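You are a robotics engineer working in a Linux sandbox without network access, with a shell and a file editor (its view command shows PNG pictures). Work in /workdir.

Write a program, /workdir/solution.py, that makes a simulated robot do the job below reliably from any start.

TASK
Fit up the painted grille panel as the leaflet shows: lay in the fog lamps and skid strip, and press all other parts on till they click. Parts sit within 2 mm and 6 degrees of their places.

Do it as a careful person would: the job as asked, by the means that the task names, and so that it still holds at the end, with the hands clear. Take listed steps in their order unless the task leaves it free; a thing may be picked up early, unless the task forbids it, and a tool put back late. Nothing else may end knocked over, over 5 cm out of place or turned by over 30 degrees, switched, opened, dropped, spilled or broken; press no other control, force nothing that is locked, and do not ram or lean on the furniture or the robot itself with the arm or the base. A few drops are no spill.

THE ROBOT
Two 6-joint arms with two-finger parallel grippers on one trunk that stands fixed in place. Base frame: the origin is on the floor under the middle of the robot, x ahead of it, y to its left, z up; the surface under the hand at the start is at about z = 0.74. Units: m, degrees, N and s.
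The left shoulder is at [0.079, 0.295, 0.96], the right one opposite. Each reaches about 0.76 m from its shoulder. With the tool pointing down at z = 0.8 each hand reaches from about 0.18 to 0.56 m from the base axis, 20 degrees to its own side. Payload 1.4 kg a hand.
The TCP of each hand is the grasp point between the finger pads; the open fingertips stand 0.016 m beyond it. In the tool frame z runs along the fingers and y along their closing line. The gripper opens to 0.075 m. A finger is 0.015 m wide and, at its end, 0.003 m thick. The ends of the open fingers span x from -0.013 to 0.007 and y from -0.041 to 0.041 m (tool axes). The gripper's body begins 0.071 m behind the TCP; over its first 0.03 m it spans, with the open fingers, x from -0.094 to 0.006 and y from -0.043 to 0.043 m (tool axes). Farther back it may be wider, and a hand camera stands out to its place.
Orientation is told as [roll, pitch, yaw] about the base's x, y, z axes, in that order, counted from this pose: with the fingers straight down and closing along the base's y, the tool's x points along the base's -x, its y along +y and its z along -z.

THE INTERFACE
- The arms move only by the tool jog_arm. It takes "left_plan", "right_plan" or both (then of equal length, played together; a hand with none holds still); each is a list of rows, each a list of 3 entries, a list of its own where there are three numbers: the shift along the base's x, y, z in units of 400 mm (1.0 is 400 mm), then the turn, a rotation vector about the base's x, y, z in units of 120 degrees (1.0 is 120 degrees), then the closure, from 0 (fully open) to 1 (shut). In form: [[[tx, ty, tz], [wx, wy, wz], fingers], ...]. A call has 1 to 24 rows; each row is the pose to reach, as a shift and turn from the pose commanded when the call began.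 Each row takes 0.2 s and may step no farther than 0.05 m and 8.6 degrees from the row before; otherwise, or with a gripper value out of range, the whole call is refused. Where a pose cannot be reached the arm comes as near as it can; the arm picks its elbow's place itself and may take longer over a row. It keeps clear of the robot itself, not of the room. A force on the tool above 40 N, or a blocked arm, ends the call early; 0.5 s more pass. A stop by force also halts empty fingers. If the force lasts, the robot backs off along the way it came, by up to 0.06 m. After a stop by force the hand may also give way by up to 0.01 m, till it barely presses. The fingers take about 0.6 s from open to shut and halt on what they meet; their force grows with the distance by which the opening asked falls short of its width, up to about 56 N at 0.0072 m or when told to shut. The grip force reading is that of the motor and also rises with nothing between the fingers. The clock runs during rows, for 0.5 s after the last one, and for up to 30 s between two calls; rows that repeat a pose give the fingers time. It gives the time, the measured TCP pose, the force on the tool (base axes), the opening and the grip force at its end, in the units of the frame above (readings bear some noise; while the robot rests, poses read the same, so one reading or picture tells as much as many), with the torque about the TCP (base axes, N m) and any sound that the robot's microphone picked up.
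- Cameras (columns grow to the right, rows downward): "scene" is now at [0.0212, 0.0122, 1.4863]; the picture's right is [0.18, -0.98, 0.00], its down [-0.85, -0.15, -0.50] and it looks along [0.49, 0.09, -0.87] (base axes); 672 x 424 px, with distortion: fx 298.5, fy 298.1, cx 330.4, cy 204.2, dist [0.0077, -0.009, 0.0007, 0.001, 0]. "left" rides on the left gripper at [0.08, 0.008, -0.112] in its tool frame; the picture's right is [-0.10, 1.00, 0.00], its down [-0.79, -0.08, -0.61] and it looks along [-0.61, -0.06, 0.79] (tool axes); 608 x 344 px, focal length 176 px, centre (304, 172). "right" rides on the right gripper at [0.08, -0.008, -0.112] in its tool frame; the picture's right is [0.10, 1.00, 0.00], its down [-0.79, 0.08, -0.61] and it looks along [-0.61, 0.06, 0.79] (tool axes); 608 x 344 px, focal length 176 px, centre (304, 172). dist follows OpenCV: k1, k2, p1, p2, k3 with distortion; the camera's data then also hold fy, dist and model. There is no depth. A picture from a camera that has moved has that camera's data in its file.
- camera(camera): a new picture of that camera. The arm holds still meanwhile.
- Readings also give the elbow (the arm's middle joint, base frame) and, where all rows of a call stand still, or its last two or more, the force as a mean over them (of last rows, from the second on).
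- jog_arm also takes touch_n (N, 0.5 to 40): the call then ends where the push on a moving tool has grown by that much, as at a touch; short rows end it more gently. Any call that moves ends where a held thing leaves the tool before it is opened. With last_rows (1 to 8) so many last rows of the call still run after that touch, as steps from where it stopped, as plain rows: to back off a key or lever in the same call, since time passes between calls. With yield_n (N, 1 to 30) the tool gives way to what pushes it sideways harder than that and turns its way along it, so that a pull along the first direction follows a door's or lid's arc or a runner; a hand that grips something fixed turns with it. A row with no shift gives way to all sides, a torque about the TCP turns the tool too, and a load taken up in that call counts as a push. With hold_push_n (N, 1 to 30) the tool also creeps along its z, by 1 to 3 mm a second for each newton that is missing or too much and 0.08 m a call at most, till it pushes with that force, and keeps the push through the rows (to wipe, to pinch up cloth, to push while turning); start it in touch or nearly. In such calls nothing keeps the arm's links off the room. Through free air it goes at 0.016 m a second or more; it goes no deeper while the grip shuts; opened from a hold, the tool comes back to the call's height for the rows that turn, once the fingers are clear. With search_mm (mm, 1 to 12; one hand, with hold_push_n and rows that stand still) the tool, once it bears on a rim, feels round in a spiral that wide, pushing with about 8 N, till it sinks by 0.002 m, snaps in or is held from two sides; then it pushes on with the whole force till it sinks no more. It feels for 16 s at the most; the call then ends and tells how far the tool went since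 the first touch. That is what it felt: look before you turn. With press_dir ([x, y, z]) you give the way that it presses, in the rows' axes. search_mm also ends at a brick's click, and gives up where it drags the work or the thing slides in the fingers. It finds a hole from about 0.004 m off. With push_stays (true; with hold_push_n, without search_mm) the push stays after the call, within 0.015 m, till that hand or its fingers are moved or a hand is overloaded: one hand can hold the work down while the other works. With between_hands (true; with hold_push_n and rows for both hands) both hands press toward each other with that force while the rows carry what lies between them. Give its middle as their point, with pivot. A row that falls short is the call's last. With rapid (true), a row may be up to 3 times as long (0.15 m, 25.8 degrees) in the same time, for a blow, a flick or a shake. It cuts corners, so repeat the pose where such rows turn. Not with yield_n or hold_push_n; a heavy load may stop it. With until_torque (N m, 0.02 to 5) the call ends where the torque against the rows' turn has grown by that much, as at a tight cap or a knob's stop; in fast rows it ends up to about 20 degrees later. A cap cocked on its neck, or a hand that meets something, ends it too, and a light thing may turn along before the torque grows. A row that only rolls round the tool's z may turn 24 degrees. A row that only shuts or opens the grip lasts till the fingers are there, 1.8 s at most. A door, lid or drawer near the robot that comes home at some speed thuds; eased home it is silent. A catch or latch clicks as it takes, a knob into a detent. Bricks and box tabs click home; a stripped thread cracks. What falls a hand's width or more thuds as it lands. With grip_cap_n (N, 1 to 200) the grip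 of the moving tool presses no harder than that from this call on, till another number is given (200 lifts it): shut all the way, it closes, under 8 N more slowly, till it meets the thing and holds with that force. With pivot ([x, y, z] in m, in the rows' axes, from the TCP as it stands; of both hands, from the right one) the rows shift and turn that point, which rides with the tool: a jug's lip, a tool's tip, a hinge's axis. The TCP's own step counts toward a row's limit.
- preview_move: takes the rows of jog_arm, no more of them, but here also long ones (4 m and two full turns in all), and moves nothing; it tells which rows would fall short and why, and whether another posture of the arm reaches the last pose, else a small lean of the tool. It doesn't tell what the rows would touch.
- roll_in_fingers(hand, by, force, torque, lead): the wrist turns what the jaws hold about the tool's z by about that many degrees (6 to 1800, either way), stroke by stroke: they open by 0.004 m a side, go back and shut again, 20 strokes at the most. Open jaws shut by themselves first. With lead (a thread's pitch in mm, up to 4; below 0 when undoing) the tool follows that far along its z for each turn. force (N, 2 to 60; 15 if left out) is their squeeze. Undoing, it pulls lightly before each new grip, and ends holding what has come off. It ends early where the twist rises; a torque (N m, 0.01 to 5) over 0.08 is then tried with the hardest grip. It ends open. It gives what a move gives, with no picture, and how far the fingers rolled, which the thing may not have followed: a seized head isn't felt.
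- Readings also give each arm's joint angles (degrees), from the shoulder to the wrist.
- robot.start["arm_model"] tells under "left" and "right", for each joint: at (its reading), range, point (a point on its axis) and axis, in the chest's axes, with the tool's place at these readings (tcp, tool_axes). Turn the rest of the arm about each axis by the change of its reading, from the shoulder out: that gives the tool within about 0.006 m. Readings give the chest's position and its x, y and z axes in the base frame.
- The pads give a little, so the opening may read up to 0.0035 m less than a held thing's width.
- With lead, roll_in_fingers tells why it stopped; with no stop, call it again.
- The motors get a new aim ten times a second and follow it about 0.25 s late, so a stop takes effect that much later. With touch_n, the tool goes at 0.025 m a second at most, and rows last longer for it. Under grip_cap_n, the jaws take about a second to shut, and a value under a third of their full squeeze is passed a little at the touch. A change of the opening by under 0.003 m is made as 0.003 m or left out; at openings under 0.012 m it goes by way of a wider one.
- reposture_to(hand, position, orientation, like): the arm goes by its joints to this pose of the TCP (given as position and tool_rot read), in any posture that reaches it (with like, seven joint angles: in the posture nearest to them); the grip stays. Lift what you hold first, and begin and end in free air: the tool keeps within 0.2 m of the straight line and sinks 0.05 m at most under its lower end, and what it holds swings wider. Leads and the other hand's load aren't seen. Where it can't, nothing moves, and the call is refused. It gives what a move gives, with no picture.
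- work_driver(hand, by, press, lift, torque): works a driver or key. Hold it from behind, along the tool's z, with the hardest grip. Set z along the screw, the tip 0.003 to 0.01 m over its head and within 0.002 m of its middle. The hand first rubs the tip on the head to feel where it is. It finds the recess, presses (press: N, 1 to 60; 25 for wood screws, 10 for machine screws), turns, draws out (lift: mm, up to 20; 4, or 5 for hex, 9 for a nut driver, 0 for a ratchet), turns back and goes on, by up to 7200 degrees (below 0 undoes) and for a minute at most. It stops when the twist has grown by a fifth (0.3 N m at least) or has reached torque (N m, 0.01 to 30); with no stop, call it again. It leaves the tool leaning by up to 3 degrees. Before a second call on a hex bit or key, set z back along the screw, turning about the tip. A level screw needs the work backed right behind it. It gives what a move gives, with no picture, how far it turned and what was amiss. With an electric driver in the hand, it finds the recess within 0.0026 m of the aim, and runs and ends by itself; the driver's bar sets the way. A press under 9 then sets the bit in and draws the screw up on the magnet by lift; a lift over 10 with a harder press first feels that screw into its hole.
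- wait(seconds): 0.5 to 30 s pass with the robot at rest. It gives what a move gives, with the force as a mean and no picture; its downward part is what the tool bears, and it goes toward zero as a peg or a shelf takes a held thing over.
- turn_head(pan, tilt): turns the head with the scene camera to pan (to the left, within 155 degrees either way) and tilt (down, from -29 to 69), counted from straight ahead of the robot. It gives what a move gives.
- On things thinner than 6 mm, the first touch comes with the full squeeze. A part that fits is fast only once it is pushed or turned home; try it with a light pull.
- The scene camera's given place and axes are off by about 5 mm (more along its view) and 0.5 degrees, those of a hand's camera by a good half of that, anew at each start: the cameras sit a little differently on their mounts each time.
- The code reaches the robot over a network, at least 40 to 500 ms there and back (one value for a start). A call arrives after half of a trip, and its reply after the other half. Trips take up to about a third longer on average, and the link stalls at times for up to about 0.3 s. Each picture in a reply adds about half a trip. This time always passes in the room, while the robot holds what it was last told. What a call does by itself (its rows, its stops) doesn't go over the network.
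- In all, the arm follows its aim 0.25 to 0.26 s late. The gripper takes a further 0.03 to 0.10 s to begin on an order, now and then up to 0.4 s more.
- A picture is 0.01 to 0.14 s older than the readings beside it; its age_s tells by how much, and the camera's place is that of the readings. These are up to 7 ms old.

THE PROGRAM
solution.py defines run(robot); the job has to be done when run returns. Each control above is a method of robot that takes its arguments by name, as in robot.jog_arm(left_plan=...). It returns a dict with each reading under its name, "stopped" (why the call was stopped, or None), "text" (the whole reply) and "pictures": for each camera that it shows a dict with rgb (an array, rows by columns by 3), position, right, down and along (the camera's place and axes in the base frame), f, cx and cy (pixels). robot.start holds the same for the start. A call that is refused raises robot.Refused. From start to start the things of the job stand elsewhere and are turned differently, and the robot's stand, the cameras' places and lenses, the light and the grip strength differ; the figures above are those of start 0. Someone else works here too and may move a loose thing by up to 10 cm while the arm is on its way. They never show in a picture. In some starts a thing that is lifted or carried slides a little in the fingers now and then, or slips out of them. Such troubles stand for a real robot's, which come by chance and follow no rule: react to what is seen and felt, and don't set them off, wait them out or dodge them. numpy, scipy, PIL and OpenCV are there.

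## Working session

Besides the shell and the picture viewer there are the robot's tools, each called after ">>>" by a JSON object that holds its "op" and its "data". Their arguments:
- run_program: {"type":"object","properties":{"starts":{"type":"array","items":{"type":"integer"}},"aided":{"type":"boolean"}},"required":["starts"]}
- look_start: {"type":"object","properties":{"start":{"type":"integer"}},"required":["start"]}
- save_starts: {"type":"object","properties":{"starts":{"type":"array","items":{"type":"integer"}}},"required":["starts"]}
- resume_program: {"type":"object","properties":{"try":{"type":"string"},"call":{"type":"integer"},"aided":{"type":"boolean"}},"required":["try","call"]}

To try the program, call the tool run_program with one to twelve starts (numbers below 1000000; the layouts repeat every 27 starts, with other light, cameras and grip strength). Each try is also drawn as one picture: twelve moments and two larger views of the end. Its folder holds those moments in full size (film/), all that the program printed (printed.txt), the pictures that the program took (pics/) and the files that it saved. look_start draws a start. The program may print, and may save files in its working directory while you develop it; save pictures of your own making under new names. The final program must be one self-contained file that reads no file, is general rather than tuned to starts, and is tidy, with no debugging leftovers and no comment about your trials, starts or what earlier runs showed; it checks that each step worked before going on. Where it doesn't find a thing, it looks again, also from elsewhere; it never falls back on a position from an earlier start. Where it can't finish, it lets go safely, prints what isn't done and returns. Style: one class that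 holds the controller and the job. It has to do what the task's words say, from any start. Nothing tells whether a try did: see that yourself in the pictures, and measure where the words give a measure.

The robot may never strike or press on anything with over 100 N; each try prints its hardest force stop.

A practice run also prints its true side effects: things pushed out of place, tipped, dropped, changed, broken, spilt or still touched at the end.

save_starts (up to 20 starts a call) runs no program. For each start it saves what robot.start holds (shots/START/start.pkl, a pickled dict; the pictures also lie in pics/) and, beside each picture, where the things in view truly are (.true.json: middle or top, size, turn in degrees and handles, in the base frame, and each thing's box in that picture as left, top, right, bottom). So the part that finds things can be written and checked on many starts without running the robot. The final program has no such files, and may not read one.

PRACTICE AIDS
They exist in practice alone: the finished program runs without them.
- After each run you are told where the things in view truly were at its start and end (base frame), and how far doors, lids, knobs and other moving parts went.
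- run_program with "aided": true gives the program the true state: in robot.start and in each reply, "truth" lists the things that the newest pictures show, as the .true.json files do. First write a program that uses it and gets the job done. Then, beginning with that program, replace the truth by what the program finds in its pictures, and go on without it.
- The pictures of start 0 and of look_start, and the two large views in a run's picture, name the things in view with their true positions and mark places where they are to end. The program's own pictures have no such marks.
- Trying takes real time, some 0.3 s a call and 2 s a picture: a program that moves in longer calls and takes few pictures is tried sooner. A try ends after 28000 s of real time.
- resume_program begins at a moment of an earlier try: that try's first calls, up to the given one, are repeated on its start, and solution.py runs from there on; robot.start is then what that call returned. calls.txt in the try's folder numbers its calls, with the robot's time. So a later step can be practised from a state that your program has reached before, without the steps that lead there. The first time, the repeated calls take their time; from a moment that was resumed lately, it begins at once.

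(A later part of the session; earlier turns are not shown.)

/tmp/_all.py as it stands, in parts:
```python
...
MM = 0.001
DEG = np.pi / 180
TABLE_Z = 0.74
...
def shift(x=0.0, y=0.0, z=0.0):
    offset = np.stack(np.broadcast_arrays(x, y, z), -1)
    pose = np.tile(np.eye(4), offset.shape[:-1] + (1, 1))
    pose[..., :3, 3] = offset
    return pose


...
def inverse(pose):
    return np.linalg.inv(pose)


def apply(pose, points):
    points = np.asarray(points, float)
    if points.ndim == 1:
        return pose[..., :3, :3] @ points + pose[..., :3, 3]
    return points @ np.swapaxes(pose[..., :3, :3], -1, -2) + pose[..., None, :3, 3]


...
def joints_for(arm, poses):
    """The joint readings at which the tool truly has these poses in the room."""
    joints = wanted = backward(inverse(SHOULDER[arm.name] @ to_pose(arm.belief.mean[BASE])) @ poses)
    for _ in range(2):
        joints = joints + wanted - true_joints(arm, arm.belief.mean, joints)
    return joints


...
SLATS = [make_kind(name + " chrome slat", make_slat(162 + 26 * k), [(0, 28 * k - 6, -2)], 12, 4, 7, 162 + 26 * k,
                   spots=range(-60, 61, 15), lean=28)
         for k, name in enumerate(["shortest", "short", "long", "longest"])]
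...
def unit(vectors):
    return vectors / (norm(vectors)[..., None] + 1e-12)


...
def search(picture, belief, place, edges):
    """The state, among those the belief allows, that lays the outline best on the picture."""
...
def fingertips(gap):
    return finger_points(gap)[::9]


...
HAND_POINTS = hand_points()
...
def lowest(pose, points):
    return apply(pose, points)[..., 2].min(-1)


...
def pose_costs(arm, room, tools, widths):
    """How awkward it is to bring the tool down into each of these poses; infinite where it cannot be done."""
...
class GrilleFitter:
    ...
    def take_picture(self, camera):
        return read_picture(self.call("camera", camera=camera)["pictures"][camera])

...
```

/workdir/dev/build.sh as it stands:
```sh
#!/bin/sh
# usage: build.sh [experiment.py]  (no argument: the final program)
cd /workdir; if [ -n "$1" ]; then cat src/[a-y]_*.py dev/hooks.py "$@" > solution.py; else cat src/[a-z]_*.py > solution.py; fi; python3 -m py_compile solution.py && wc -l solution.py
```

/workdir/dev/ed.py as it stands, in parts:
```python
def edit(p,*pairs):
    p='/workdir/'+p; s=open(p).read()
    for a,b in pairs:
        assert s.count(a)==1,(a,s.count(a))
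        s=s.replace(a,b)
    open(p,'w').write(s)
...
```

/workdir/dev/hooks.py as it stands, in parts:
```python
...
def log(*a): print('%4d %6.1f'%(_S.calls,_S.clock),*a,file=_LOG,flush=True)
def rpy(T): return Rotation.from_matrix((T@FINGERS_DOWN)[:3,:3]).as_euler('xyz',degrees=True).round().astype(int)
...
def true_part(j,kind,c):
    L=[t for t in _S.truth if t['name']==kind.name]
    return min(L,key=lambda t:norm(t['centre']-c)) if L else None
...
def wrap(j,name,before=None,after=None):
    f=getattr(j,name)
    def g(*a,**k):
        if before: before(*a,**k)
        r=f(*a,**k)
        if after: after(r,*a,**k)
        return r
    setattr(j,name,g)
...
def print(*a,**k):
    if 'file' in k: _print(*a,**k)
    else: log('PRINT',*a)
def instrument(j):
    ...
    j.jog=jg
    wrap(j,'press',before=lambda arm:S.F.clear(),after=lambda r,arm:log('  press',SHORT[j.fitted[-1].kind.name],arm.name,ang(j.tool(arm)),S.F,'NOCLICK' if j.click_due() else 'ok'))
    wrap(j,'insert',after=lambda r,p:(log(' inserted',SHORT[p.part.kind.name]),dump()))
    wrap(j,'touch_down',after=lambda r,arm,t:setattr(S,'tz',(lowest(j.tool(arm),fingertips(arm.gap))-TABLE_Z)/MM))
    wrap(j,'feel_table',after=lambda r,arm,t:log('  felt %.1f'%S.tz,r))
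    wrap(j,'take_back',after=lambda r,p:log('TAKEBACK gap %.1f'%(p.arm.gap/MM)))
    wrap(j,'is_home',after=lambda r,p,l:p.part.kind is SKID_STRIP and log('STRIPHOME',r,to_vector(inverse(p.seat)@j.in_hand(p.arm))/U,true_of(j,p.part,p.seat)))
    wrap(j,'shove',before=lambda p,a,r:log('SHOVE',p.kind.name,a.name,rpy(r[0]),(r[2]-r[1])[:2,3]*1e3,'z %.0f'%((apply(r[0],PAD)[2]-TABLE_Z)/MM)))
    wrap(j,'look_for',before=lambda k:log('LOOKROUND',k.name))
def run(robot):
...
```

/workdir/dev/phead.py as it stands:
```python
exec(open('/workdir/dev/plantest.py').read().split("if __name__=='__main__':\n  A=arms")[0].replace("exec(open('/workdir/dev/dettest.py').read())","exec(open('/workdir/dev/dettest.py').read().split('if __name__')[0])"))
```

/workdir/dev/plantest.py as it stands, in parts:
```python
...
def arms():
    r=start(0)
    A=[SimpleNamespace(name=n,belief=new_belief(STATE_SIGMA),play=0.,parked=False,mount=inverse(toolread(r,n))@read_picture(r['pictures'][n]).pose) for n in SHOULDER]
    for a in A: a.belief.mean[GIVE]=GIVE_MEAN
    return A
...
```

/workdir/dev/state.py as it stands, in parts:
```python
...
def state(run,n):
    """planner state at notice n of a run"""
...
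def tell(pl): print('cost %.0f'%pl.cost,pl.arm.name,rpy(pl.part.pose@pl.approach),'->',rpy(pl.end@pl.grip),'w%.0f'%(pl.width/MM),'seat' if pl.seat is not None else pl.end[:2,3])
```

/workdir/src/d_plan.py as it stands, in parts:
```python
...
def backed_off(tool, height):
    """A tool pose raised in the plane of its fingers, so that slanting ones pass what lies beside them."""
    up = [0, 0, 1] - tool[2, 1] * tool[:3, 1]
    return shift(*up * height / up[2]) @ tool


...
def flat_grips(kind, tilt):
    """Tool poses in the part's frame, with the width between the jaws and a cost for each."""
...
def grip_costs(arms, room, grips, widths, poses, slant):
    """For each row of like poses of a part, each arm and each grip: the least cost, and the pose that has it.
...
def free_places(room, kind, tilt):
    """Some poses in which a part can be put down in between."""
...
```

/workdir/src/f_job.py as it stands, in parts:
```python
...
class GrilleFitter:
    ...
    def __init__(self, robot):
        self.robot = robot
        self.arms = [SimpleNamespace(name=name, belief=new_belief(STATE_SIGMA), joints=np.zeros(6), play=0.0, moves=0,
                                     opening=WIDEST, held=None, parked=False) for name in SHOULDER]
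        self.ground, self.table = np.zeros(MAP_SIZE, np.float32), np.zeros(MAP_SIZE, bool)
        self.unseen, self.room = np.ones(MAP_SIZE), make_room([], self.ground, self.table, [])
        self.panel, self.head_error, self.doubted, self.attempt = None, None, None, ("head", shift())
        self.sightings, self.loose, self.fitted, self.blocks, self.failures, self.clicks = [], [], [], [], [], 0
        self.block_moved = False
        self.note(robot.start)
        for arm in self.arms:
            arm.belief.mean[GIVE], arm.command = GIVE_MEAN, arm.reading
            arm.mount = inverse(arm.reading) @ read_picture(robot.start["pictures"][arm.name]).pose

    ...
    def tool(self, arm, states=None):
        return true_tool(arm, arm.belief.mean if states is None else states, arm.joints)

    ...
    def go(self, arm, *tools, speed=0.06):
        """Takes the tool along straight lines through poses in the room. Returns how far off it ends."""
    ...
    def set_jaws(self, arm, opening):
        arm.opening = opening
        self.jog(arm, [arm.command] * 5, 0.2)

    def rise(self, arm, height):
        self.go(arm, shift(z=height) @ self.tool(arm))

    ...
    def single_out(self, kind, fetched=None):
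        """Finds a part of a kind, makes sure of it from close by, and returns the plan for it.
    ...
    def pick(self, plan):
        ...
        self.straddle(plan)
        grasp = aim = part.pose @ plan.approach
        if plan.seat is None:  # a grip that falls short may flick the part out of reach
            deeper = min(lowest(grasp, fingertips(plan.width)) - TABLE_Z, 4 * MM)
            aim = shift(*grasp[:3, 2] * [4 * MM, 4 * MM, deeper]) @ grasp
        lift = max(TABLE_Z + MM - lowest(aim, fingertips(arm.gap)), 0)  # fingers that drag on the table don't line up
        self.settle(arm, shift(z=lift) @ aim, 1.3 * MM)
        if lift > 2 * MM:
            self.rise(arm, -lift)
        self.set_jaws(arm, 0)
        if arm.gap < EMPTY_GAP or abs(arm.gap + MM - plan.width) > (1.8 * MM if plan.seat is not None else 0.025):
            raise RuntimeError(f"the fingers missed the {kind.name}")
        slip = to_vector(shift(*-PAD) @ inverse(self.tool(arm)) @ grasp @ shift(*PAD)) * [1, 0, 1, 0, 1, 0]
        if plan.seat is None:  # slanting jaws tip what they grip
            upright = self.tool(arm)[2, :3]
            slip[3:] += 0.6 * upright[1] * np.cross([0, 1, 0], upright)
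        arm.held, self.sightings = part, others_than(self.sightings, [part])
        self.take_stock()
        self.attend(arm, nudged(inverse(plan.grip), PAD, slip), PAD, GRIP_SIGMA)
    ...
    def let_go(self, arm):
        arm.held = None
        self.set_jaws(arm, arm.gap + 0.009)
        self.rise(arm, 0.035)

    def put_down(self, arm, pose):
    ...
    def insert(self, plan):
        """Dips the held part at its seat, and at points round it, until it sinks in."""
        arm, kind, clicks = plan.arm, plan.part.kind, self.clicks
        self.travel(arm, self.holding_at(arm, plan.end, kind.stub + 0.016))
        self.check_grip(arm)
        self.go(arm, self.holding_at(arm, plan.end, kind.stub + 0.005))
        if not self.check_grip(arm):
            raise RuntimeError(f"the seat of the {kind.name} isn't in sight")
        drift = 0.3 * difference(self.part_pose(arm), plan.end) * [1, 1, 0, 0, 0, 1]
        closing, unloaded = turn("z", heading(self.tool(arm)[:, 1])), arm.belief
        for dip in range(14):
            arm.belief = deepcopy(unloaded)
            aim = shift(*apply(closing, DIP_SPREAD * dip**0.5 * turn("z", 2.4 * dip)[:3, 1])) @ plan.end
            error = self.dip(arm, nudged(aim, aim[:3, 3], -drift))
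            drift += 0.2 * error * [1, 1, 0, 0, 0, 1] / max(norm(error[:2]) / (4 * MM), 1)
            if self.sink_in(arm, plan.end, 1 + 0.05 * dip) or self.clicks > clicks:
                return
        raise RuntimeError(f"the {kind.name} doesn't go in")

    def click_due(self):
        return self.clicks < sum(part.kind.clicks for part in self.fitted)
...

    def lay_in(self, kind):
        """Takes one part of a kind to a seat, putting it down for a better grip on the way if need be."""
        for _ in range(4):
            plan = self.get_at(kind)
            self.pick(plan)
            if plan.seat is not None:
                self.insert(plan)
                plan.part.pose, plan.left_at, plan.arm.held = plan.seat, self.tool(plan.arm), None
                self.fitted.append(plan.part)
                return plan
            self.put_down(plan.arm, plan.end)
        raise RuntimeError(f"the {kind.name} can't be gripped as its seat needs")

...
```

View /workdir/v/a.png

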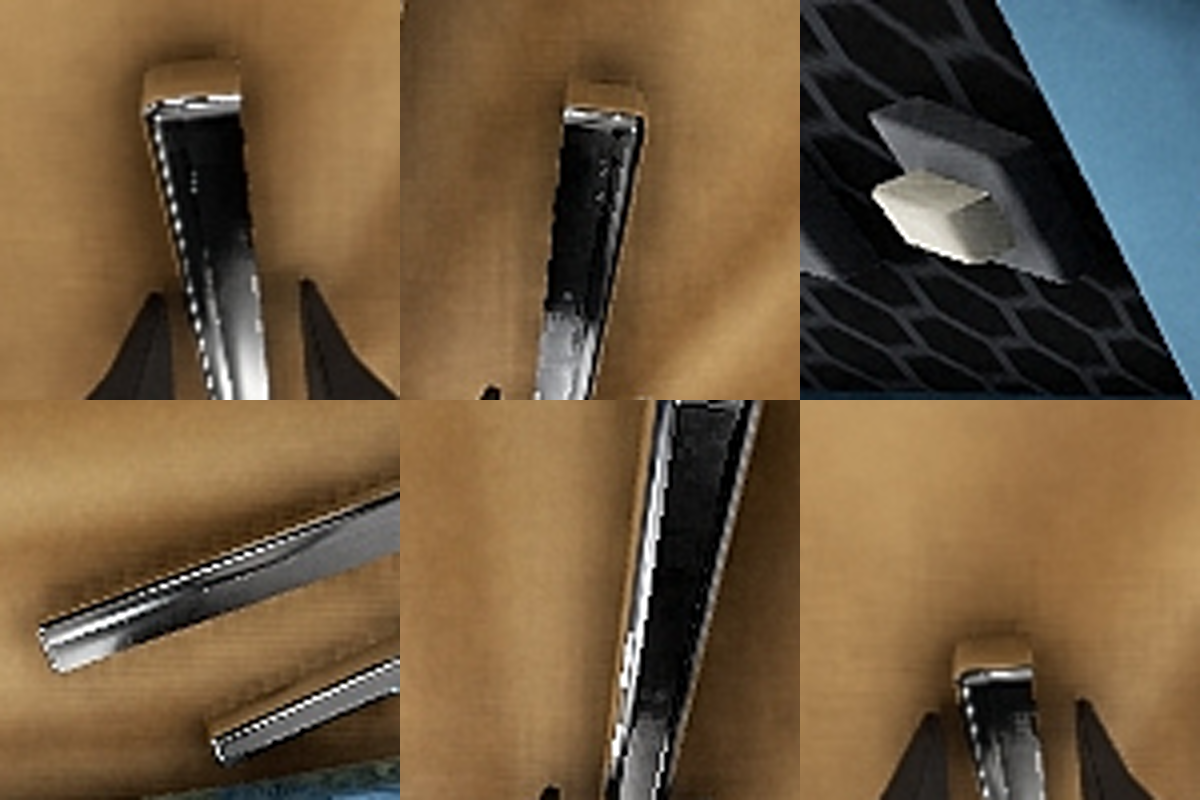

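```bash
cd /workdir && cp -r src src_049 && python3 - <<'E'
exec(open('/workdir/dev/ed.py').read())
s=open('/workdir/src/d_plan.py').read()
s+='''

def plan_roll(arms, room, part, sense):
    """A carry that sets a slat down so far tipped about its length that it falls on its next face."""
    kind = part.kind
    grips, _, extra = flat_grips(kind, 0)
    grips = np.vstack(kind.turns[:, None] @ grips)
    places = np.vstack([[part.pose], shift(z=2 * MM) @ free_places(room, kind, sense * 60 * DEG)])
    costs = grip_costs(arms, room, grips, kind.height, places[:, None], 1)[0]
    totals = costs[0] + np.tile(extra, 2) + costs[1:]
    if np.isinf(totals.min()):
        raise RuntimeError(f"there is no room to roll the {kind.name} over")
    goal, hand, grip = np.unravel_index(totals.argmin(), totals.shape)
    return SimpleNamespace(arm=arms[hand], part=part, grip=grips[grip], width=kind.height, approach=grips[grip],
                           end=places[1 + goal], seat=None)
'''
open('/workdir/src/d_plan.py','w').write(s)
edit('src/f_job.py',
('        self.block_moved = False\n','        self.block_moved, self.rolls_due, self.roll_axis = False, 0, np.ones(3)\n'),
('''            self.rise(arm, -lift)
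        self.set_jaws(arm, 0)
''','''            self.rise(arm, -lift - 4 * MM)
        self.set_jaws(arm, 0)
        if kind in SLATS and plan.seat is not None and abs(arm.gap + MM - kind.height) < 0.7 * MM:
            self.rolls_due = 1
            raise RuntimeError(f"the {kind.name} lies on its side")
'''),
('''        self.set_jaws(arm, arm.gap + 0.009)
        self.rise(arm, 0.035)
''','''        self.set_jaws(arm, arm.gap + 0.009)
        self.go(arm, backed_off(self.tool(arm), 0.035))
'''),
('''                return
        raise RuntimeError(f"the {kind.name} doesn't go in")
''','''                return
        self.rolls_due = 2 * (kind in SLATS)  # a slat looks the same upside down
        raise RuntimeError(f"the {kind.name} doesn't go in")
'''),
('''    def lay_in(self, kind):
        """Takes one part of a kind to a seat, putting it down for a better grip on the way if need be."""
''','''    def roll(self, kind):
        """Rolls a slat onto its next face, the same way round as the time before."""
        part = self.single_out(kind).part
        sense = np.copysign(1, part.pose[:3, 0] @ self.roll_axis)
        plan = plan_roll(self.arms, self.room, part, sense)
        self.pick(plan)
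        self.put_down(plan.arm, plan.end)
        self.rolls_due, self.roll_axis = self.rolls_due - 1, sense * plan.end[:3, 0]

    def lay_in(self, kind):
        """Takes one part of a kind to a seat, putting it down for a better grip on the way if need be."""
        while self.rolls_due:
            self.roll(kind)
'''))
edit('dev/hooks.py',("    wrap(j,'look_for',","    wrap(j,'pick',before=lambda p:p is not S.plan and (setattr(S,'plan',p),log('ROLL',p.arm.name,rpy(p.part.pose@p.approach),'->',rpy(p.end@p.grip),p.end[:2,3]*1e3,joints_for(p.arm,p.end@p.grip)/DEG)))\n    wrap(j,'look_for',"))
E
cat dev/mkresume.py; python3 dev/mkresume.py 049_start4039 29; cut -c1-150 dev/res.py
```

```text
# usage: mkresume.py RUN picno  -> dev/res.py : goes on with the job from the state at that notice
exec(open('/workdir/dev/state.py').read())
run,n=sys.argv[1],int(sys.argv[2]); s=state(run,n); N=[r for r in s.R if r['what']=='notice'][0]
he=inverse(recpic(run,s.R,N['n']).pose)@N['pose']
open('/workdir/dev/res.py','w').write(f'''CAP=2500
def body(j):
    j.panel=np.array({s.panel.tolist()}); j.head_error=np.array({he.tolist()})
    j.fitted=[SimpleNamespace(kind=KINDS[k],pose=np.array(p),tilt=0) for k,p in {[(p.kind.name,p.pose.tolist()) for p in s.parts if p.fitted]}]
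    j.clicks=sum(p.kind.clicks for p in j.fitted)
    for arm in j.arms:
        arm.opening=arm.gap
        if arm.reading[2,3]<.9: j.rise(arm,.05)
    j.room=make_room(j.fixed_bodies(),j.ground,j.table,[])
    j.persist(j.survey)
    for arm in j.arms: j.persist(j.calibrate,arm)
    for kind in [k for k in LEAFLET for _ in k.seats][len(j.fitted):][:{sys.argv[3] if len(sys.argv)>3 else 20}]: j.fit(kind)
    for arm in j.arms: j.park(arm)
    j.take_picture('scene')
''')
CAP=2500
def body(j):
    j.panel=np.array([[-0.09094504035174054, 0.9958559130895493, 1.6490984421615398e-12, 0.44121941515024327], [-0.9958559130895495, -0.09094504035174
    j.fitted=[SimpleNamespace(kind=KINDS[k],pose=np.array(p),tilt=0) for k,p in []]
    j.clicks=sum(p.kind.clicks for p in j.fitted)
    for arm in j.arms:
        arm.opening=arm.gap
        if arm.reading[2,3]<.9: j.rise(arm,.05)
    j.room=make_room(j.fixed_bodies(),j.ground,j.table,[])
    j.persist(j.survey)
    for arm in j.arms: j.persist(j.calibrate,arm)
    for kind in [k for k in LEAFLET for _ in k.seats][len(j.fitted):][:20]: j.fit(kind)
    for arm in j.arms: j.park(arm)
    j.take_picture('scene')
```

```bash
cd /workdir && cat > /tmp/t.py <<'E'
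import glob,re,collections
C=collections.Counter()
for f in glob.glob('/workdir/runs/0[234]*/log.txt'):
    k=None
    for l in open(f):
        if 'PLAN' in l: k=l.split()[3] if ' seat ' in l else None
        if ' picked ' in l and k in('s1','s2','s3','s4'): C[float(re.search(r'gap ([\d.]+)',l).group(1))]+=1
print(sorted(C.items()))
E
python3 /tmp/t.py; grep -E "slat doesn't go in|missed the .*slat" runs/0[34]*/log.txt runs/0[34]*/printed.txt | cut -c1-120; cat dev/state.py; cat > /tmp/t.py <<'E'
exec(open('/workdir/dev/state.py').read())
s=state('049_start4039',29)
print(s.__dict__.keys())
E
python3 /tmp/t.py
```

```text
[(10.6, 3), (10.7, 6), (10.8, 20), (10.9, 174), (11.0, 154), (11.1, 74), (11.2, 62), (12.7, 3)]
runs/033_start1048/log.txt: 291  724.3 PRINT Trouble: the longest chrome slat doesn't go in.
runs/033_start1048/log.txt: 310  762.2 PRINT Trouble: the fingers missed the longest chrome slat.
runs/033_start1048/log.txt: 420 1049.3 PRINT Trouble: the fingers missed the long chrome slat.
runs/033_start1048/log.txt: 441 1099.7 PRINT Trouble: the fingers missed the long chrome slat.
runs/033_start1048/log.txt: 519 1330.3 PRINT Trouble: the fingers missed the long chrome slat.
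runs/033_start1048/log.txt: 535 1361.8 PRINT Trouble: the fingers missed the long chrome slat.
runs/033_start1048/log.txt: 550 1391.2 PRINT Trouble: the fingers missed the long chrome slat.
runs/049_start4039/log.txt: 128  355.4 PRINT Trouble: the fingers missed the longest chrome slat.
runs/049_start4039/log.txt: 142  387.1 PRINT Trouble: the fingers missed the longest chrome slat.
runs/049_start4039/log.txt: 160  431.8 PRINT Trouble: the fingers missed the longest chrome slat.
runs/049_start4039/log.txt: 178  476.3 PRINT Trouble: the fingers missed the longest chrome slat.
runs/038_start2043/printed.txt:Trouble: the fingers missed the longest chrome slat.
exec(open('/workdir/dev/phead.py').read())
KN={k.name:k for k in LEAFLET}
def recpic(run,R,n):
    r=next(r for r in R if r['what']=='pic' and r['n']==n)
    return read_picture(dict(r['data'],rgb=cv2.imread(f'/workdir/runs/{run}/i{n:03d}.jpg')[...,::-1]))
def state(run,n):
    """planner state at notice n of a run"""
    R=pickle.load(open(f'/workdir/runs/{run}/rec.pkl','rb')); N=[r for r in R if r['what']=='notice']
    pic=recpic(run,R,N[0]['n']); pic.pose=N[0]['pose']; v=lay_out(pic,[(PANEL,N[0]['panel']),(PLATFORM,shift())]); bulky=set_aside_bulky(v)
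    r=[r for r in N if r['n']<=n][-1]; parts=[SimpleNamespace(kind=KN[k],pose=p,fitted=f,tilt=t,fallen=t in KN[k].falls) for k,p,f,t in r['parts']]
    s=SimpleNamespace(R=R,panel=r['panel'],parts=parts,blocks=find_block(v),ground=np.float32((TABLE_Z+.25)*bulky),table=~grown(~v.table,.02),arms=arms())
    s.room=lambda q=None:make_room([(PANEL,s.panel)]+bodies_of(without(s.blocks+parts,[q])),s.ground,s.table,[])
    s.near=lambda x,y:min([p for p in parts if not p.fitted],key=lambda p:norm(p.pose[:2,3]-[x,y]))
    return s
def rpy(T): return Rotation.from_matrix((T@FINGERS_DOWN)[:3,:3]).as_euler('xyz',degrees=True).round().astype(int)
def tell(pl): print('cost %.0f'%pl.cost,pl.arm.name,rpy(pl.part.pose@pl.approach),'->',rpy(pl.end@pl.grip),'w%.0f'%(pl.width/MM),'seat' if pl.seat is not None else pl.end[:2,3])
dict_keys(['R', 'panel', 'parts', 'blocks', 'ground', 'table', 'arms', 'room', 'near'])
```

```bash
cd /workdir && grep "gap 12.7" runs/0[234]*/log.txt | cut -c1-170; sed -i 's/kind.height) < 0.7 \* MM/kind.height) < 0.8 * MM/' src/f_job.py; cat > /tmp/t.py <<'E'
exec(open('/workdir/dev/state.py').read())
for run in ['049_start4039','049_start4014','049_start4018','049_start4020','049_start4021']:
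  s=state(run,14)
  for p in s.parts:
    if p.kind in SLATS and not p.fitted:
      for sense in (1,-1):
        room=s.room(p); t=time.time()
        try:
            pl=plan_roll(s.arms,room,p,sense); pl.cost=pose_costs(pl.arm,room,(pl.end@pl.grip)[None],.014)[0]; print(run[-4:],p.kind.name[:8],sense,'%.1fs'%(time.time()-t),'take %.0f'%pose_costs(pl.arm,room,(p.pose@pl.grip)[None],.014)[0],'along %.0f'%(pl.grip[0,3]*1e3),(joints_for(pl.arm,pl.end@pl.grip)/DEG).round(),end=' '); tell(pl)
        except RuntimeError as e: print(run,p.kind.name,sense,e)
E
python3 /tmp/t.py
```

```text
runs/023_start174/log.txt: 223  534.1  picked #52 gap 12.7 grip [ 1.  -0.7  0.2  0.1  0.7  0.1] true-ref [-1.2  0.8  0.2] yaw -85 tilt 90
runs/023_start174/log.txt: 316  728.0  picked #76 gap 12.7 grip [ 0.1 -0.7  0.5  0.2  0.5  0.2] true-ref [-1.1 -2.3 -0.5] yaw -85 tilt 90
runs/023_start174/log.txt: 411  925.3  picked #98 gap 12.7 grip [-0.3  0.  -0.1  0.  -0.   0. ] true-ref [-4.2  0.6 -1. ] yaw -85 tilt 90
runs/023_start174/log.txt: 432  965.4  picked #103 gap 12.7 grip [0.6 0.  1.2 0.  0.1 0. ] true-ref [-6.4  4.4 -0.9] yaw -17 tilt 90
4039 shortest 1 0.2s take 1 along 2 [ 61.  61.  85.  49. -60. -24.] cost 143 left [  0 -12 -79] -> [-61  -6  49] w14 [0.36 0.53]
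4039 shortest -1 0.2s take 1 along 2 [ 34.  48. 147. -75.  18. -73.] cost 143 left [  0 -12 -79] -> [ 61  -6 -32] w14 [0.34 0.61]
4039 long chr 1 0.2s take 1 along 24 [ 62.  58.  91.  47. -59. -26.] cost 143 left [  0 -12 -96] -> [-61  -6  49] w14 [0.36 0.53]
4039 long chr -1 0.2s take 1 along -24 [-37.  58. 102. -35.  34. 105.] cost 143 right [  0 -12  84] -> [-61  -6  89] w14 [ 0.58 -0.58]
4039 longest  1 0.2s take 1 along 37 [ 63.  57.  95.  46. -59. -28.] cost 143 left [  0 -12 -99] -> [-61  -6  49] w14 [0.36 0.53]
4039 longest  -1 0.2s take 1 along -37 [ 60.  56.  96.  50. -58. -33.] cost 143 left [  0 -12  81] -> [-61  -6  43] w14 [0.37 0.5 ]
4039 short ch 1 0.2s take 96 along -74 [-41.  55. 110. -40.  39. -52.] cost 146 right [  0 -24  92] -> [ 62 -12 -80] w14 [ 0.57 -0.58]
4039 short ch -1 0.2s take 96 along -74 [-17.  58.  98. -20. -52.  37.] cost 146 right [  0 -24  92] -> [-62 -12   5] w14 [ 0.54 -0.62]
049_start4014 shortest chrome slat 1 there is no room to roll the shortest chrome slat over
049_start4014 shortest chrome slat -1 there is no room to roll the shortest chrome slat over
4014 long chr 1 0.2s take 1 along 24 [ 44.  72.  64.   8. -53.  35.] cost 143 left [  0 -12 -85] -> [-61  -6  64] w14 [0.59 0.58]
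4014 long chr -1 0.2s take 1 along 24 [ 17.  62.  87.  -7.  52. -37.] cost 143 left [  0 -12 -85] -> [61 -6 -5] w14 [0.51 0.61]
4014 longest  1 0.2s take 0 along 34 [ 29.  58. 107. -46.   3.  92.] cost 150 left [  0   0 -58] -> [-60   0 123] w14 [0.58 0.59]
4014 longest  -1 0.2s take 0 along 34 [ 17.  69.  68.  23.  58. -22.] cost 150 left [  0   0 -58] -> [60  0  5] w14 [0.51 0.61]
049_start4014 short chrome slat 1 there is no room to roll the short chrome slat over
049_start4014 short chrome slat -1 there is no room to roll the short chrome slat over
4018 long chr 1 0.2s take 193 along 83 [ 45.  49. 113.   5. -60.   9.] cost 144 left [  0  -8 -88] -> [-60  -4  50] w14 [0.48 0.48]
4018 long chr -1 0.2s take 193 along 83 [  1.  48. 127. -43.  43. -53.] cost 144 left [  0  -8 -88] -> [ 60  -4 -35] w14 [0.55 0.43]
4018 shortest 1 0.2s take 1 along 28 [ 45.  53. 103.   3. -59.  16.] cost 143 left [  0 -12 -83] -> [-61  -6  53] w14 [0.48 0.48]
4018 shortest -1 0.2s take 1 along 28 [ -2.  52. 117. -38.  43. -52.] cost 143 left [  0 -12 -83] -> [ 61  -6 -38] w14 [0.55 0.43]
4018 short ch 1 0.2s take 4 along 74 [ 45.  46. 131. -37. -54.  32.] cost 146 left [  0 -24 -89] -> [-62 -12  64] w14 [0.48 0.48]
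4018 short ch -1 0.2s take 4 along 74 [-1. 72. 63. 74. 59. 46.] cost 146 left [  0 -24 -89] -> [ 62 -12  22] w14 [0.47 0.49]
4018 longest  1 0.2s take 1 along 37 [ 45.  52. 106.   2. -59.  16.] cost 143 left [  0 -12 -92] -> [-61  -6  53] w14 [0.48 0.48]
4018 longest  -1 0.2s take 1 along 37 [ -4.  47. 122. -16.  57. -24.] cost 143 left [  0 -12 -92] -> [ 61  -6 -17] w14 [0.46 0.44]
4020 long chr 1 0.2s take 1 along -54 [-43.  43. 146. -53.  48. -44.] cost 143 right [  0 -12  88] -> [ 61  -6 -71] w14 [ 0.43 -0.44]
4020 long chr -1 0.2s take 1 along -54 [ -7.  52. 119. -51.  24.  97.] cost 151 right [  0 -12  88] -> [-61  -6 107] w14 [ 0.61 -0.28]
4020 shortest 1 0.2s take 4 along 58 [ 43.  65.  79.  -1. -53.  36.] cost 143 left [  0 -12 -74] -> [-61  -6  64] w14 [0.59 0.58]
4020 shortest -1 0.2s take 4 along 58 [ 18.  57.  99. -14.  52. -38.] cost 143 left [  0 -12 -74] -> [61 -6 -5] w14 [0.51 0.61]
4020 short ch 1 0.2s take 1 along 11 [ 47.  61.  95. -36. -20.  72.] cost 143 left [  0 -12 -90] -> [-61  -6 111] w14 [0.54 0.68]
4020 short ch -1 0.2s take 1 along 11 [10. 71. 61. 48. 61.  7.] cost 143 left [  0 -12 -90] -> [61 -6 13] w14 [0.48 0.54]
4020 longest  1 0.2s take 1 along 37 [ 44.  69.  70.   4. -53.  35.] cost 143 left [  0 -12 -92] -> [-61  -6  64] w14 [0.59 0.58]
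4020 longest  -1 0.2s take 1 along 37 [ 17.  60.  92. -10.  52. -37.] cost 143 left [  0 -12 -92] -> [61 -6 -5] w14 [0.51 0.61]
4021 shortest 1 0.2s take 4 along 28 [ -1.  65.  80.  -5. -51.  39.] cost 143 left [  0 -12 -88] -> [-61  -6  23] w14 [0.61 0.13]
4021 shortest -1 0.2s take 4 along 28 [ -5.  51. 122. -50.  30. -64.] cost 143 left [  0 -12 -88] -> [ 61  -6 -57] w14 [0.57 0.37]
4021 long chr 1 0.2s take 0 along 23 [-37.  71.  72. -23. -16.  76.] cost 151 right [  0  -8 -90] -> [-60  -4  32] w14 [ 0.55 -0.77]
4021 long chr -1 0.2s take 1 along -84 [-19.  55. 111. -45. -26.  67.] cost 145 right [  0 -12  90] -> [-61  -6  37] w14 [ 0.59 -0.56]
4021 short ch 1 0.2s take 3 along 44 [ 57.  63.  85.  74. -52. -63.] cost 146 left [  0 -24 -89] -> [-62 -12  22] w14 [0.35 0.46]
4021 short ch -1 0.2s take 2 along -43 [-23.  55. 112. -51. -10.  73.] cost 145 right [  0 -20  91] -> [-62 -10  51] w14 [ 0.58 -0.57]
4021 longest  1 0.2s take 1 along 37 [ 10.  58.  98. -22. -46.  48.] cost 143 left [  0 -12 -91] -> [-61  -6  41] w14 [0.61 0.25]
4021 longest  -1 0.2s take 1 along 37 [ -4.  51. 124. -51.  30. -65.] cost 143 left [  0 -12 -91] -> [ 61  -6 -57] w14 [0.57 0.37]
```

```bash
cd /workdir && python3 dev/mkresume.py 049_start4039 29 1 && dev/build.sh dev/res.py; sed -n 100,107p runs/049_start4039/calls.txt | cut -c1-100
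```

```text
1988 solution.py
100 276.6 s camera
101 279.2 s jog_arm
102 280.5 s jog_arm
103 282.4 s jog_arm
104 284.4 s jog_arm
105 290.6 s jog_arm
106 290.8 s camera
107 295.1 s jog_arm
```

>>> {"op": "resume_program", "data": {"try": "049_start4039", "call": 106, "aided": true}}

```text
start 4039: the program ran to its end; ended at 720 s after 176 calls; force stops 0; side effects: grille slat0 is still touched; picture: runs/050_start4039/film.png
truly, at the start (base frame, m): fog lamp middle [0.472, 0.463, 0.758], turned 18.0 degrees; fog lamp middle [0.714, 0.333, 0.758], turned -36.0 degrees; skid strip middle [0.348, -0.435, 0.746], turned -5.0 degrees; longest chrome slat middle [0.263, 0.232, 0.747], turned -99.0 degrees; long chrome slat middle [0.26, -0.111, 0.747], turned 84.0 degrees; short chrome slat middle [0.21, -0.119, 0.747], turned -88.0 degrees; shortest chrome slat middle [0.323, 0.208, 0.747], turned -79.0 degrees; lamp ring middle [0.564, 0.329, 0.749], turned -18.0 degrees; lamp ring middle [0.368, 0.348, 0.749], turned -88.0 degrees; running lamp middle [0.649, 0.431, 0.749], turned -93.0 degrees; running lamp middle [0.465, 0.321, 0.749], turned 111.0 degrees; parking sensor middle [0.603, -0.139, 0.75], turned -3.0 degrees; parking sensor middle [0.376, -0.368, 0.75], turned -77.0 degrees; radar cover middle [0.544, -0.411, 0.748], turned -120.0 degrees; front camera middle [0.453, -0.291, 0.751], turned 139.0 degrees; towing eye cover middle [0.342, -0.531, 0.748], turned 23.0 degrees
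truly, at the end (base frame, m): fog lamp middle [0.472, 0.463, 0.758], turned 18.0 degrees; fog lamp middle [0.714, 0.333, 0.758], turned -36.0 degrees; skid strip middle [0.348, -0.435, 0.746], turned -5.0 degrees; longest chrome slat middle [0.411, 0.501, 0.746], turned 21.0 degrees; long chrome slat middle [0.26, -0.111, 0.747], turned 84.0 degrees; short chrome slat middle [0.496, -0.508, 0.747], turned -143.0 degrees; shortest chrome slat middle [0.323, 0.208, 0.747], turned -79.0 degrees; lamp ring middle [0.564, 0.329, 0.749], turned -18.0 degrees; lamp ring middle [0.368, 0.348, 0.749], turned -88.0 degrees; running lamp middle [0.649, 0.431, 0.749], turned -93.0 degrees; running lamp middle [0.465, 0.321, 0.749], turned 111.0 degrees; parking sensor middle [0.603, -0.139, 0.75], turned -3.0 degrees; parking sensor middle [0.376, -0.368, 0.75], turned -77.0 degrees; radar cover middle [0.544, -0.411, 0.748], turned -120.0 degrees; front camera middle [0.453, -0.291, 0.751], turned 139.0 degrees; towing eye cover middle [0.342, -0.531, 0.748], turned 23.0 degrees
ll last):
  File "solution.py", line 1971, in run
    try: body(j)
         ~~~~^^^
  File "solution.py", line 1986, in body
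    for kind in [k for k in LEAFLET for _ in k.seats][len(j.fitted):][:1]: j.fit(kind)
                                                                           ~~~~~^^^^^^
  File "solution.py", line 1840, in fit
    plan = self.persist(self.lay_in, kind)
  File "solution.py", line 1835, in persist
    raise RuntimeError("too many mishaps")
RuntimeError: too many mishaps
```

```bash
cd /workdir && grep -vE " fit |  truth|  parts|notice|sight" runs/050_start4039/log.txt | cut -c1-200 | head -70
```

```text
   5  305.2 SURVEY #1 {'rivet': -2} extra 0 block 1
  35  390.7 PLAN s4 right cost 5 at [279.  142.5] [  0 -20 104] -> [  0 -20  85] w12 seat #14 true-ref [-3.  -0.5 -1. ] yaw -76 tilt 90
  38  400.6 PRINT Trouble: the longest chrome slat isn't where it was seen.
  42  410.4 PLAN s4 right cost 7 at [279.  142.5] [  0 -12 104] -> [  0 -12  85] w12 seat #16 true-ref [-3.  -0.5 -1. ] yaw -76 tilt 90
  47  424.4   felt 0.3 True
  51  429.5 PRINT Trouble: the longest chrome slat lies on its side.
  58  454.4 PLAN s4 left cost 9 at [279.  145.5] [  0 -24 -76] -> [  0 -24 -95] w12 seat #19 true-ref [-3.  -2.5 -1. ] yaw -76 tilt 90
  58  454.4 ROLL left [  0 -12 -76] -> [-61  -6  94] [393.7 555. ] [ 58.3  45.2 143.2 -59.  -40.9  54.6]
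  63  468.4   felt -0.7 True
  67  473.8  picked #21 gap 13.0 grip [ 0.5  0.  -3.4 -0.1  0.1  0. ] true-ref [-3.3 -2.6 -1. ] yaw -76 tilt 90
  70  482.1   #22 at [ 2.1 17.1  9.8 -0.4 -0.3  0.3] Fz 1 true-ref [-4.7 -0.6 16.8] yaw 84 tilt 30
  77  500.2 PLAN s4 left cost 9 at [409.5 559.5] [  0 -24  84] -> [  0 -24 -95] w12 seat #23 true-ref [-3.5 -0.5 -1. ] yaw 85 tilt 90
  82  515.2   felt -0.0 True
  87  521.6 PRINT Trouble: the longest chrome slat lies on its side.
  91  530.9 PLAN s4 left cost 10 at [411. 558.] [  0 -20  84] -> [  0 -20 -95] w12 seat #26 true-ref [-5.  1. -1.] yaw 85 tilt 90
  91  530.9 ROLL left [  0 -12  84] -> [-61  -6  51] [424.  527.4] [ 58.2  52.6 103.9  29.  -58.8 -12.5]
  96  545.9   felt -0.5 True
 100  551.1     jog_arm {} F [0.2, 0.2, -0.9] w 0.0 stopped in row 4 (left hand): the held thing left the tool; the commanded pose is now the measured one stopped in row 4 (left hand): the held thing 
 100  551.1 PRINT Trouble: the left arm was held up (stopped in row 4 (left hand): the held thing left the tool; the commanded pose is now the measured one).
 105  561.3 SURVEY #29 {'rivet': -2} extra 0 block 1
 107  575.6 PLAN s4 left cost 13 at [411. 558.] [  0 -16  84] -> [  0 -16 -95] w12 seat #30 true-ref [-4.  0. -1.] yaw 84 tilt 90
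 107  575.6 ROLL left [  0 -12  84] -> [-61  -6  38] [408.8 499.6] [ 59.8  55.  101.2  50.8 -54.4 -37.7]
 113  591.4   felt -0.7 True
 119  599.3  picked #32 gap 13.0 grip [ 0.9 -0.  -2.7  0.1 -0.2 -0. ] true-ref [-5.5  0.2 -1. ] yaw 84 tilt 90
 122  606.8   #33 at [ -1.1 -14.5   9.3   0.2   0.4   0.2] Fz 0 true-ref [-5.   1.1 15.8] yaw 28 tilt 30
 129  624.7 PLAN s4 left cost 9 at [415.5 492. ] [  0 -24  29] -> [  0 -24 -95] w12 seat #34 true-ref [-3.5 -0.  -1. ] yaw 29 tilt 90
 134  637.4   felt 0.1 True
 138  642.4 PRINT Trouble: the longest chrome slat lies on its side.
 143  654.3 PLAN s4 left cost 10 at [415.5 493.5] [  0 -20  28] -> [  0 -20 -95] w12 seat #37 true-ref [-3.5 -0.5 -1. ] yaw 28 tilt 90
 143  654.3 ROLL left [  0 -12  28] -> [-61  -6  30] [409.2 509.2] [ 57.2  66.1  77.   70.4 -51.4 -45.8]
 148  669.0   felt -0.2 True
 153  675.5  picked #39 gap 13.0 grip [ 1.8 -0.  -2.7  0.   0.4 -0. ] true-ref [-3.1 -0.5 -1. ] yaw 28 tilt 90
 155  680.2   #40 at [  1.  -15.   10.8   0.6  -0.    0.1] Fz 0 true-ref [-4.2  3.1 16.8] yaw 20 tilt 31
 162  697.7 PLAN s4 left cost 10 at [417.  502.5] [  0 -20  20] -> [  0 -20 -95] w12 seat #41 true-ref [-6.  -2.5 -1. ] yaw 21 tilt 90
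 167  712.6   felt -0.3 True
 173  720.3 PRINT Trouble: the longest chrome slat lies on its side.
 173  720.3 Traceback (most recent call last):
  File "solution.py", line 1971, in run
    try: body(j)
         ~~~~^^^
  File "solution.py", line 1986, in body
    for kind in [k for k in LEAFLET for _ in k.seats][len(j.fitted):][:1]: j.fit(kind)
                                                                           ~~~~~^^^^^^
  File "solution.py", line 1840, in fit
    plan = self.persist(self.lay_in, kind)
  File "solution.py", line 1835, in persist
    raise RuntimeError("too many mishaps")
RuntimeError: too many mishaps

 173  720.3 END fitted 0 clicks 0 fails 6 real 475 cpu 54
```

```bash
cd /workdir && head -10 dev/res.py | sed '$d' > dev/t_roll.py && sed -n 10,11p dev/res.py >> dev/t_roll.py && cat >> dev/t_roll.py <<'E'
    kind=SLATS[3]
    def tt(arm,w):
        j.take_picture(arm.name); t=true_part(j,kind,np.zeros(3)); T=j.tool(arm)
        log('   TT',w,'#%d'%_S.n,t and (t['tilt'],apply(inverse(T),t['centre'])*1e3,t['centre'][2]),'tips %.1f body %.1f'%((lowest(T,fingertips(arm.gap))-TABLE_Z)/MM,(lowest(T,HAND_POINTS)-TABLE_Z)/MM),'gap %.1f'%(arm.gap/MM),arm.force)
    for variant in range(3):
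        def let_go(arm):
            tt(arm,'down'); arm.held=None
            j.set_jaws(arm,arm.gap+[.009,.009,.016][variant]); tt(arm,'open')
            T=j.tool(arm); out=shift(*unit((backed_off(T,.01)-T)[:2,3])*.01)
            for k in (1,2,3):
                j.go(arm,backed_off(T,.003*k) if variant==0 else np.linalg.matrix_power(out,k)@T); tt(arm,'back%d'%k)
            j.go(arm,backed_off(j.tool(arm),.03)); tt(arm,'up')
        j.let_go=let_go
        j.roll(kind)
E
dev/build.sh dev/t_roll.py
```

```text
1999 solution.py
```

>>> {"op": "resume_program", "data": {"try": "049_start4039", "call": 106, "aided": true}}

```text
start 4039: the program ran to its end; ended at 415 s after 44 calls; force stops 0; side effects: none; picture: runs/051_start4039/film.png
truly, at the start (base frame, m): fog lamp middle [0.472, 0.463, 0.758], turned 18.0 degrees; fog lamp middle [0.714, 0.333, 0.758], turned -36.0 degrees; skid strip middle [0.348, -0.435, 0.746], turned -5.0 degrees; longest chrome slat middle [0.263, 0.232, 0.747], turned -99.0 degrees; long chrome slat middle [0.26, -0.111, 0.747], turned 84.0 degrees; short chrome slat middle [0.21, -0.119, 0.747], turned -88.0 degrees; shortest chrome slat middle [0.323, 0.208, 0.747], turned -79.0 degrees; lamp ring middle [0.564, 0.329, 0.749], turned -18.0 degrees; lamp ring middle [0.368, 0.348, 0.749], turned -88.0 degrees; running lamp middle [0.649, 0.431, 0.749], turned -93.0 degrees; running lamp middle [0.465, 0.321, 0.749], turned 111.0 degrees; parking sensor middle [0.603, -0.139, 0.75], turned -3.0 degrees; parking sensor middle [0.376, -0.368, 0.75], turned -77.0 degrees; radar cover middle [0.544, -0.411, 0.748], turned -120.0 degrees; front camera middle [0.453, -0.291, 0.751], turned 139.0 degrees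; towing eye cover middle [0.342, -0.531, 0.748], turned 23.0 degrees
truly, at the end (base frame, m): fog lamp middle [0.714, 0.333, 0.758], turned -36.0 degrees; skid strip middle [0.348, -0.435, 0.746], turned -5.0 degrees; longest chrome slat middle [0.276, 0.142, 0.746], turned -76.0 degrees; long chrome slat middle [0.26, -0.111, 0.747], turned 84.0 degrees; short chrome slat middle [0.496, -0.508, 0.747], turned -143.0 degrees; shortest chrome slat middle [0.323, 0.208, 0.747], turned -79.0 degrees; lamp ring middle [0.564, 0.329, 0.749], turned -18.0 degrees; lamp ring middle [0.368, 0.348, 0.749], turned -88.0 degrees; running lamp middle [0.649, 0.431, 0.749], turned -93.0 degrees; running lamp middle [0.465, 0.321, 0.749], turned 111.0 degrees; parking sensor middle [0.603, -0.139, 0.75], turned -3.0 degrees; parking sensor middle [0.376, -0.368, 0.75], turned -77.0 degrees; radar cover middle [0.544, -0.411, 0.748], turned -120.0 degrees; front camera middle [0.453, -0.291, 0.751], turned 139.0 degrees; towing eye cover middle [0.342, -0.531, 0.748], turned 23.0 degrees; push rivet middle [0.423, -0.346, 0.746], turned -99.0 degrees
 in body
    j.roll(kind)
    ~~~~~~^^^^^^
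  File "solution.py", line 1793, in roll
    self.pick(plan)
    ~~~~~~~~~^^^^^^
  File "solution.py", line 1926, in g
    r=f(*a,**k)
  File "solution.py", line 1926, in g
    r=f(*a,**k)
  File "solution.py", line 1613, in pick
    self.straddle(plan)
    ~~~~~~~~~~~~~^^^^^^
  File "solution.py", line 1586, in straddle
    raise RuntimeError(f"the {part.kind.name} isn't where it was seen")
RuntimeError: the longest chrome slat isn't where it was seen
```

```bash
cd /workdir && grep -vE " fit |  truth|  parts|notice|sight" runs/051_start4039/log.txt | cut -c1-200 | head -70
```

```text
   5  305.2 SURVEY #1 {'rivet': -2} extra 0 block 1
  35  391.1 PLAN s4 right cost 5 at [279.  142.5] [  0 -20 104] -> [  0 -20  85] w12 seat #14 true-ref [-3.  -0.5 -1. ] yaw -76 tilt 90
  35  391.1 ROLL left [  0 -12 -76] -> [-61  -6  49] [364.9 529.8] [ 64.8  56.4  96.3  46.  -57.4 -27.9]
  41  414.9 Traceback (most recent call last):
  File "solution.py", line 1971, in run
    try: body(j)
         ~~~~^^^
  File "solution.py", line 1999, in body
    j.roll(kind)
    ~~~~~~^^^^^^
  File "solution.py", line 1793, in roll
    self.pick(plan)
    ~~~~~~~~~^^^^^^
  File "solution.py", line 1926, in g
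    r=f(*a,**k)
  File "solution.py", line 1926, in g
    r=f(*a,**k)
  File "solution.py", line 1613, in pick
    self.straddle(plan)
    ~~~~~~~~~~~~~^^^^^^
  File "solution.py", line 1586, in straddle
    raise RuntimeError(f"the {part.kind.name} isn't where it was seen")
RuntimeError: the longest chrome slat isn't where it was seen

  41  414.9 END fitted 0 clicks 0 fails 0 real 80 cpu 14
```

```bash
cd /workdir && sed -i 's/    kind=SLATS\[3\]/    kind=SLATS[3]; j.doubted=0/' dev/t_roll.py && dev/build.sh dev/t_roll.py
```

```text
1999 solution.py
```

>>> {"op": "resume_program", "data": {"try": "049_start4039", "call": 106, "aided": true}}

```text
start 4039: the program ran to its end; ended at 553 s after 127 calls; force stops 0; side effects: none; picture: runs/052_start4039/film.png
truly, at the start (base frame, m): fog lamp middle [0.472, 0.463, 0.758], turned 18.0 degrees; fog lamp middle [0.714, 0.333, 0.758], turned -36.0 degrees; skid strip middle [0.348, -0.435, 0.746], turned -5.0 degrees; longest chrome slat middle [0.263, 0.232, 0.747], turned -99.0 degrees; long chrome slat middle [0.26, -0.111, 0.747], turned 84.0 degrees; short chrome slat middle [0.21, -0.119, 0.747], turned -88.0 degrees; shortest chrome slat middle [0.323, 0.208, 0.747], turned -79.0 degrees; lamp ring middle [0.564, 0.329, 0.749], turned -18.0 degrees; lamp ring middle [0.368, 0.348, 0.749], turned -88.0 degrees; running lamp middle [0.649, 0.431, 0.749], turned -93.0 degrees; running lamp middle [0.465, 0.321, 0.749], turned 111.0 degrees; parking sensor middle [0.603, -0.139, 0.75], turned -3.0 degrees; parking sensor middle [0.376, -0.368, 0.75], turned -77.0 degrees; radar cover middle [0.544, -0.411, 0.748], turned -120.0 degrees; front camera middle [0.453, -0.291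, 0.751], turned 139.0 degrees; towing eye cover middle [0.342, -0.531, 0.748], turned 23.0 degrees
truly, at the end (base frame, m): fog lamp middle [0.472, 0.463, 0.758], turned 18.0 degrees; fog lamp middle [0.714, 0.333, 0.758], turned -36.0 degrees; skid strip middle [0.348, -0.435, 0.746], turned -5.0 degrees; longest chrome slat middle [0.359, 0.498, 0.746], turned 29.0 degrees; long chrome slat middle [0.26, -0.111, 0.747], turned 84.0 degrees; short chrome slat middle [0.496, -0.508, 0.747], turned -143.0 degrees; shortest chrome slat middle [0.323, 0.208, 0.747], turned -79.0 degrees; lamp ring middle [0.564, 0.329, 0.749], turned -18.0 degrees; lamp ring middle [0.368, 0.348, 0.749], turned -88.0 degrees; running lamp middle [0.649, 0.431, 0.749], turned -93.0 degrees; running lamp middle [0.465, 0.321, 0.749], turned 111.0 degrees; parking sensor middle [0.603, -0.139, 0.75], turned -3.0 degrees; parking sensor middle [0.376, -0.368, 0.75], turned -77.0 degrees; radar cover middle [0.544, -0.411, 0.748], turned -120.0 degrees; front camera middle [0.453, -0.291, 0.751], turned 139.0 degrees; towing eye cover middle [0.342, -0.531, 0.748], turned 23.0 degrees
```

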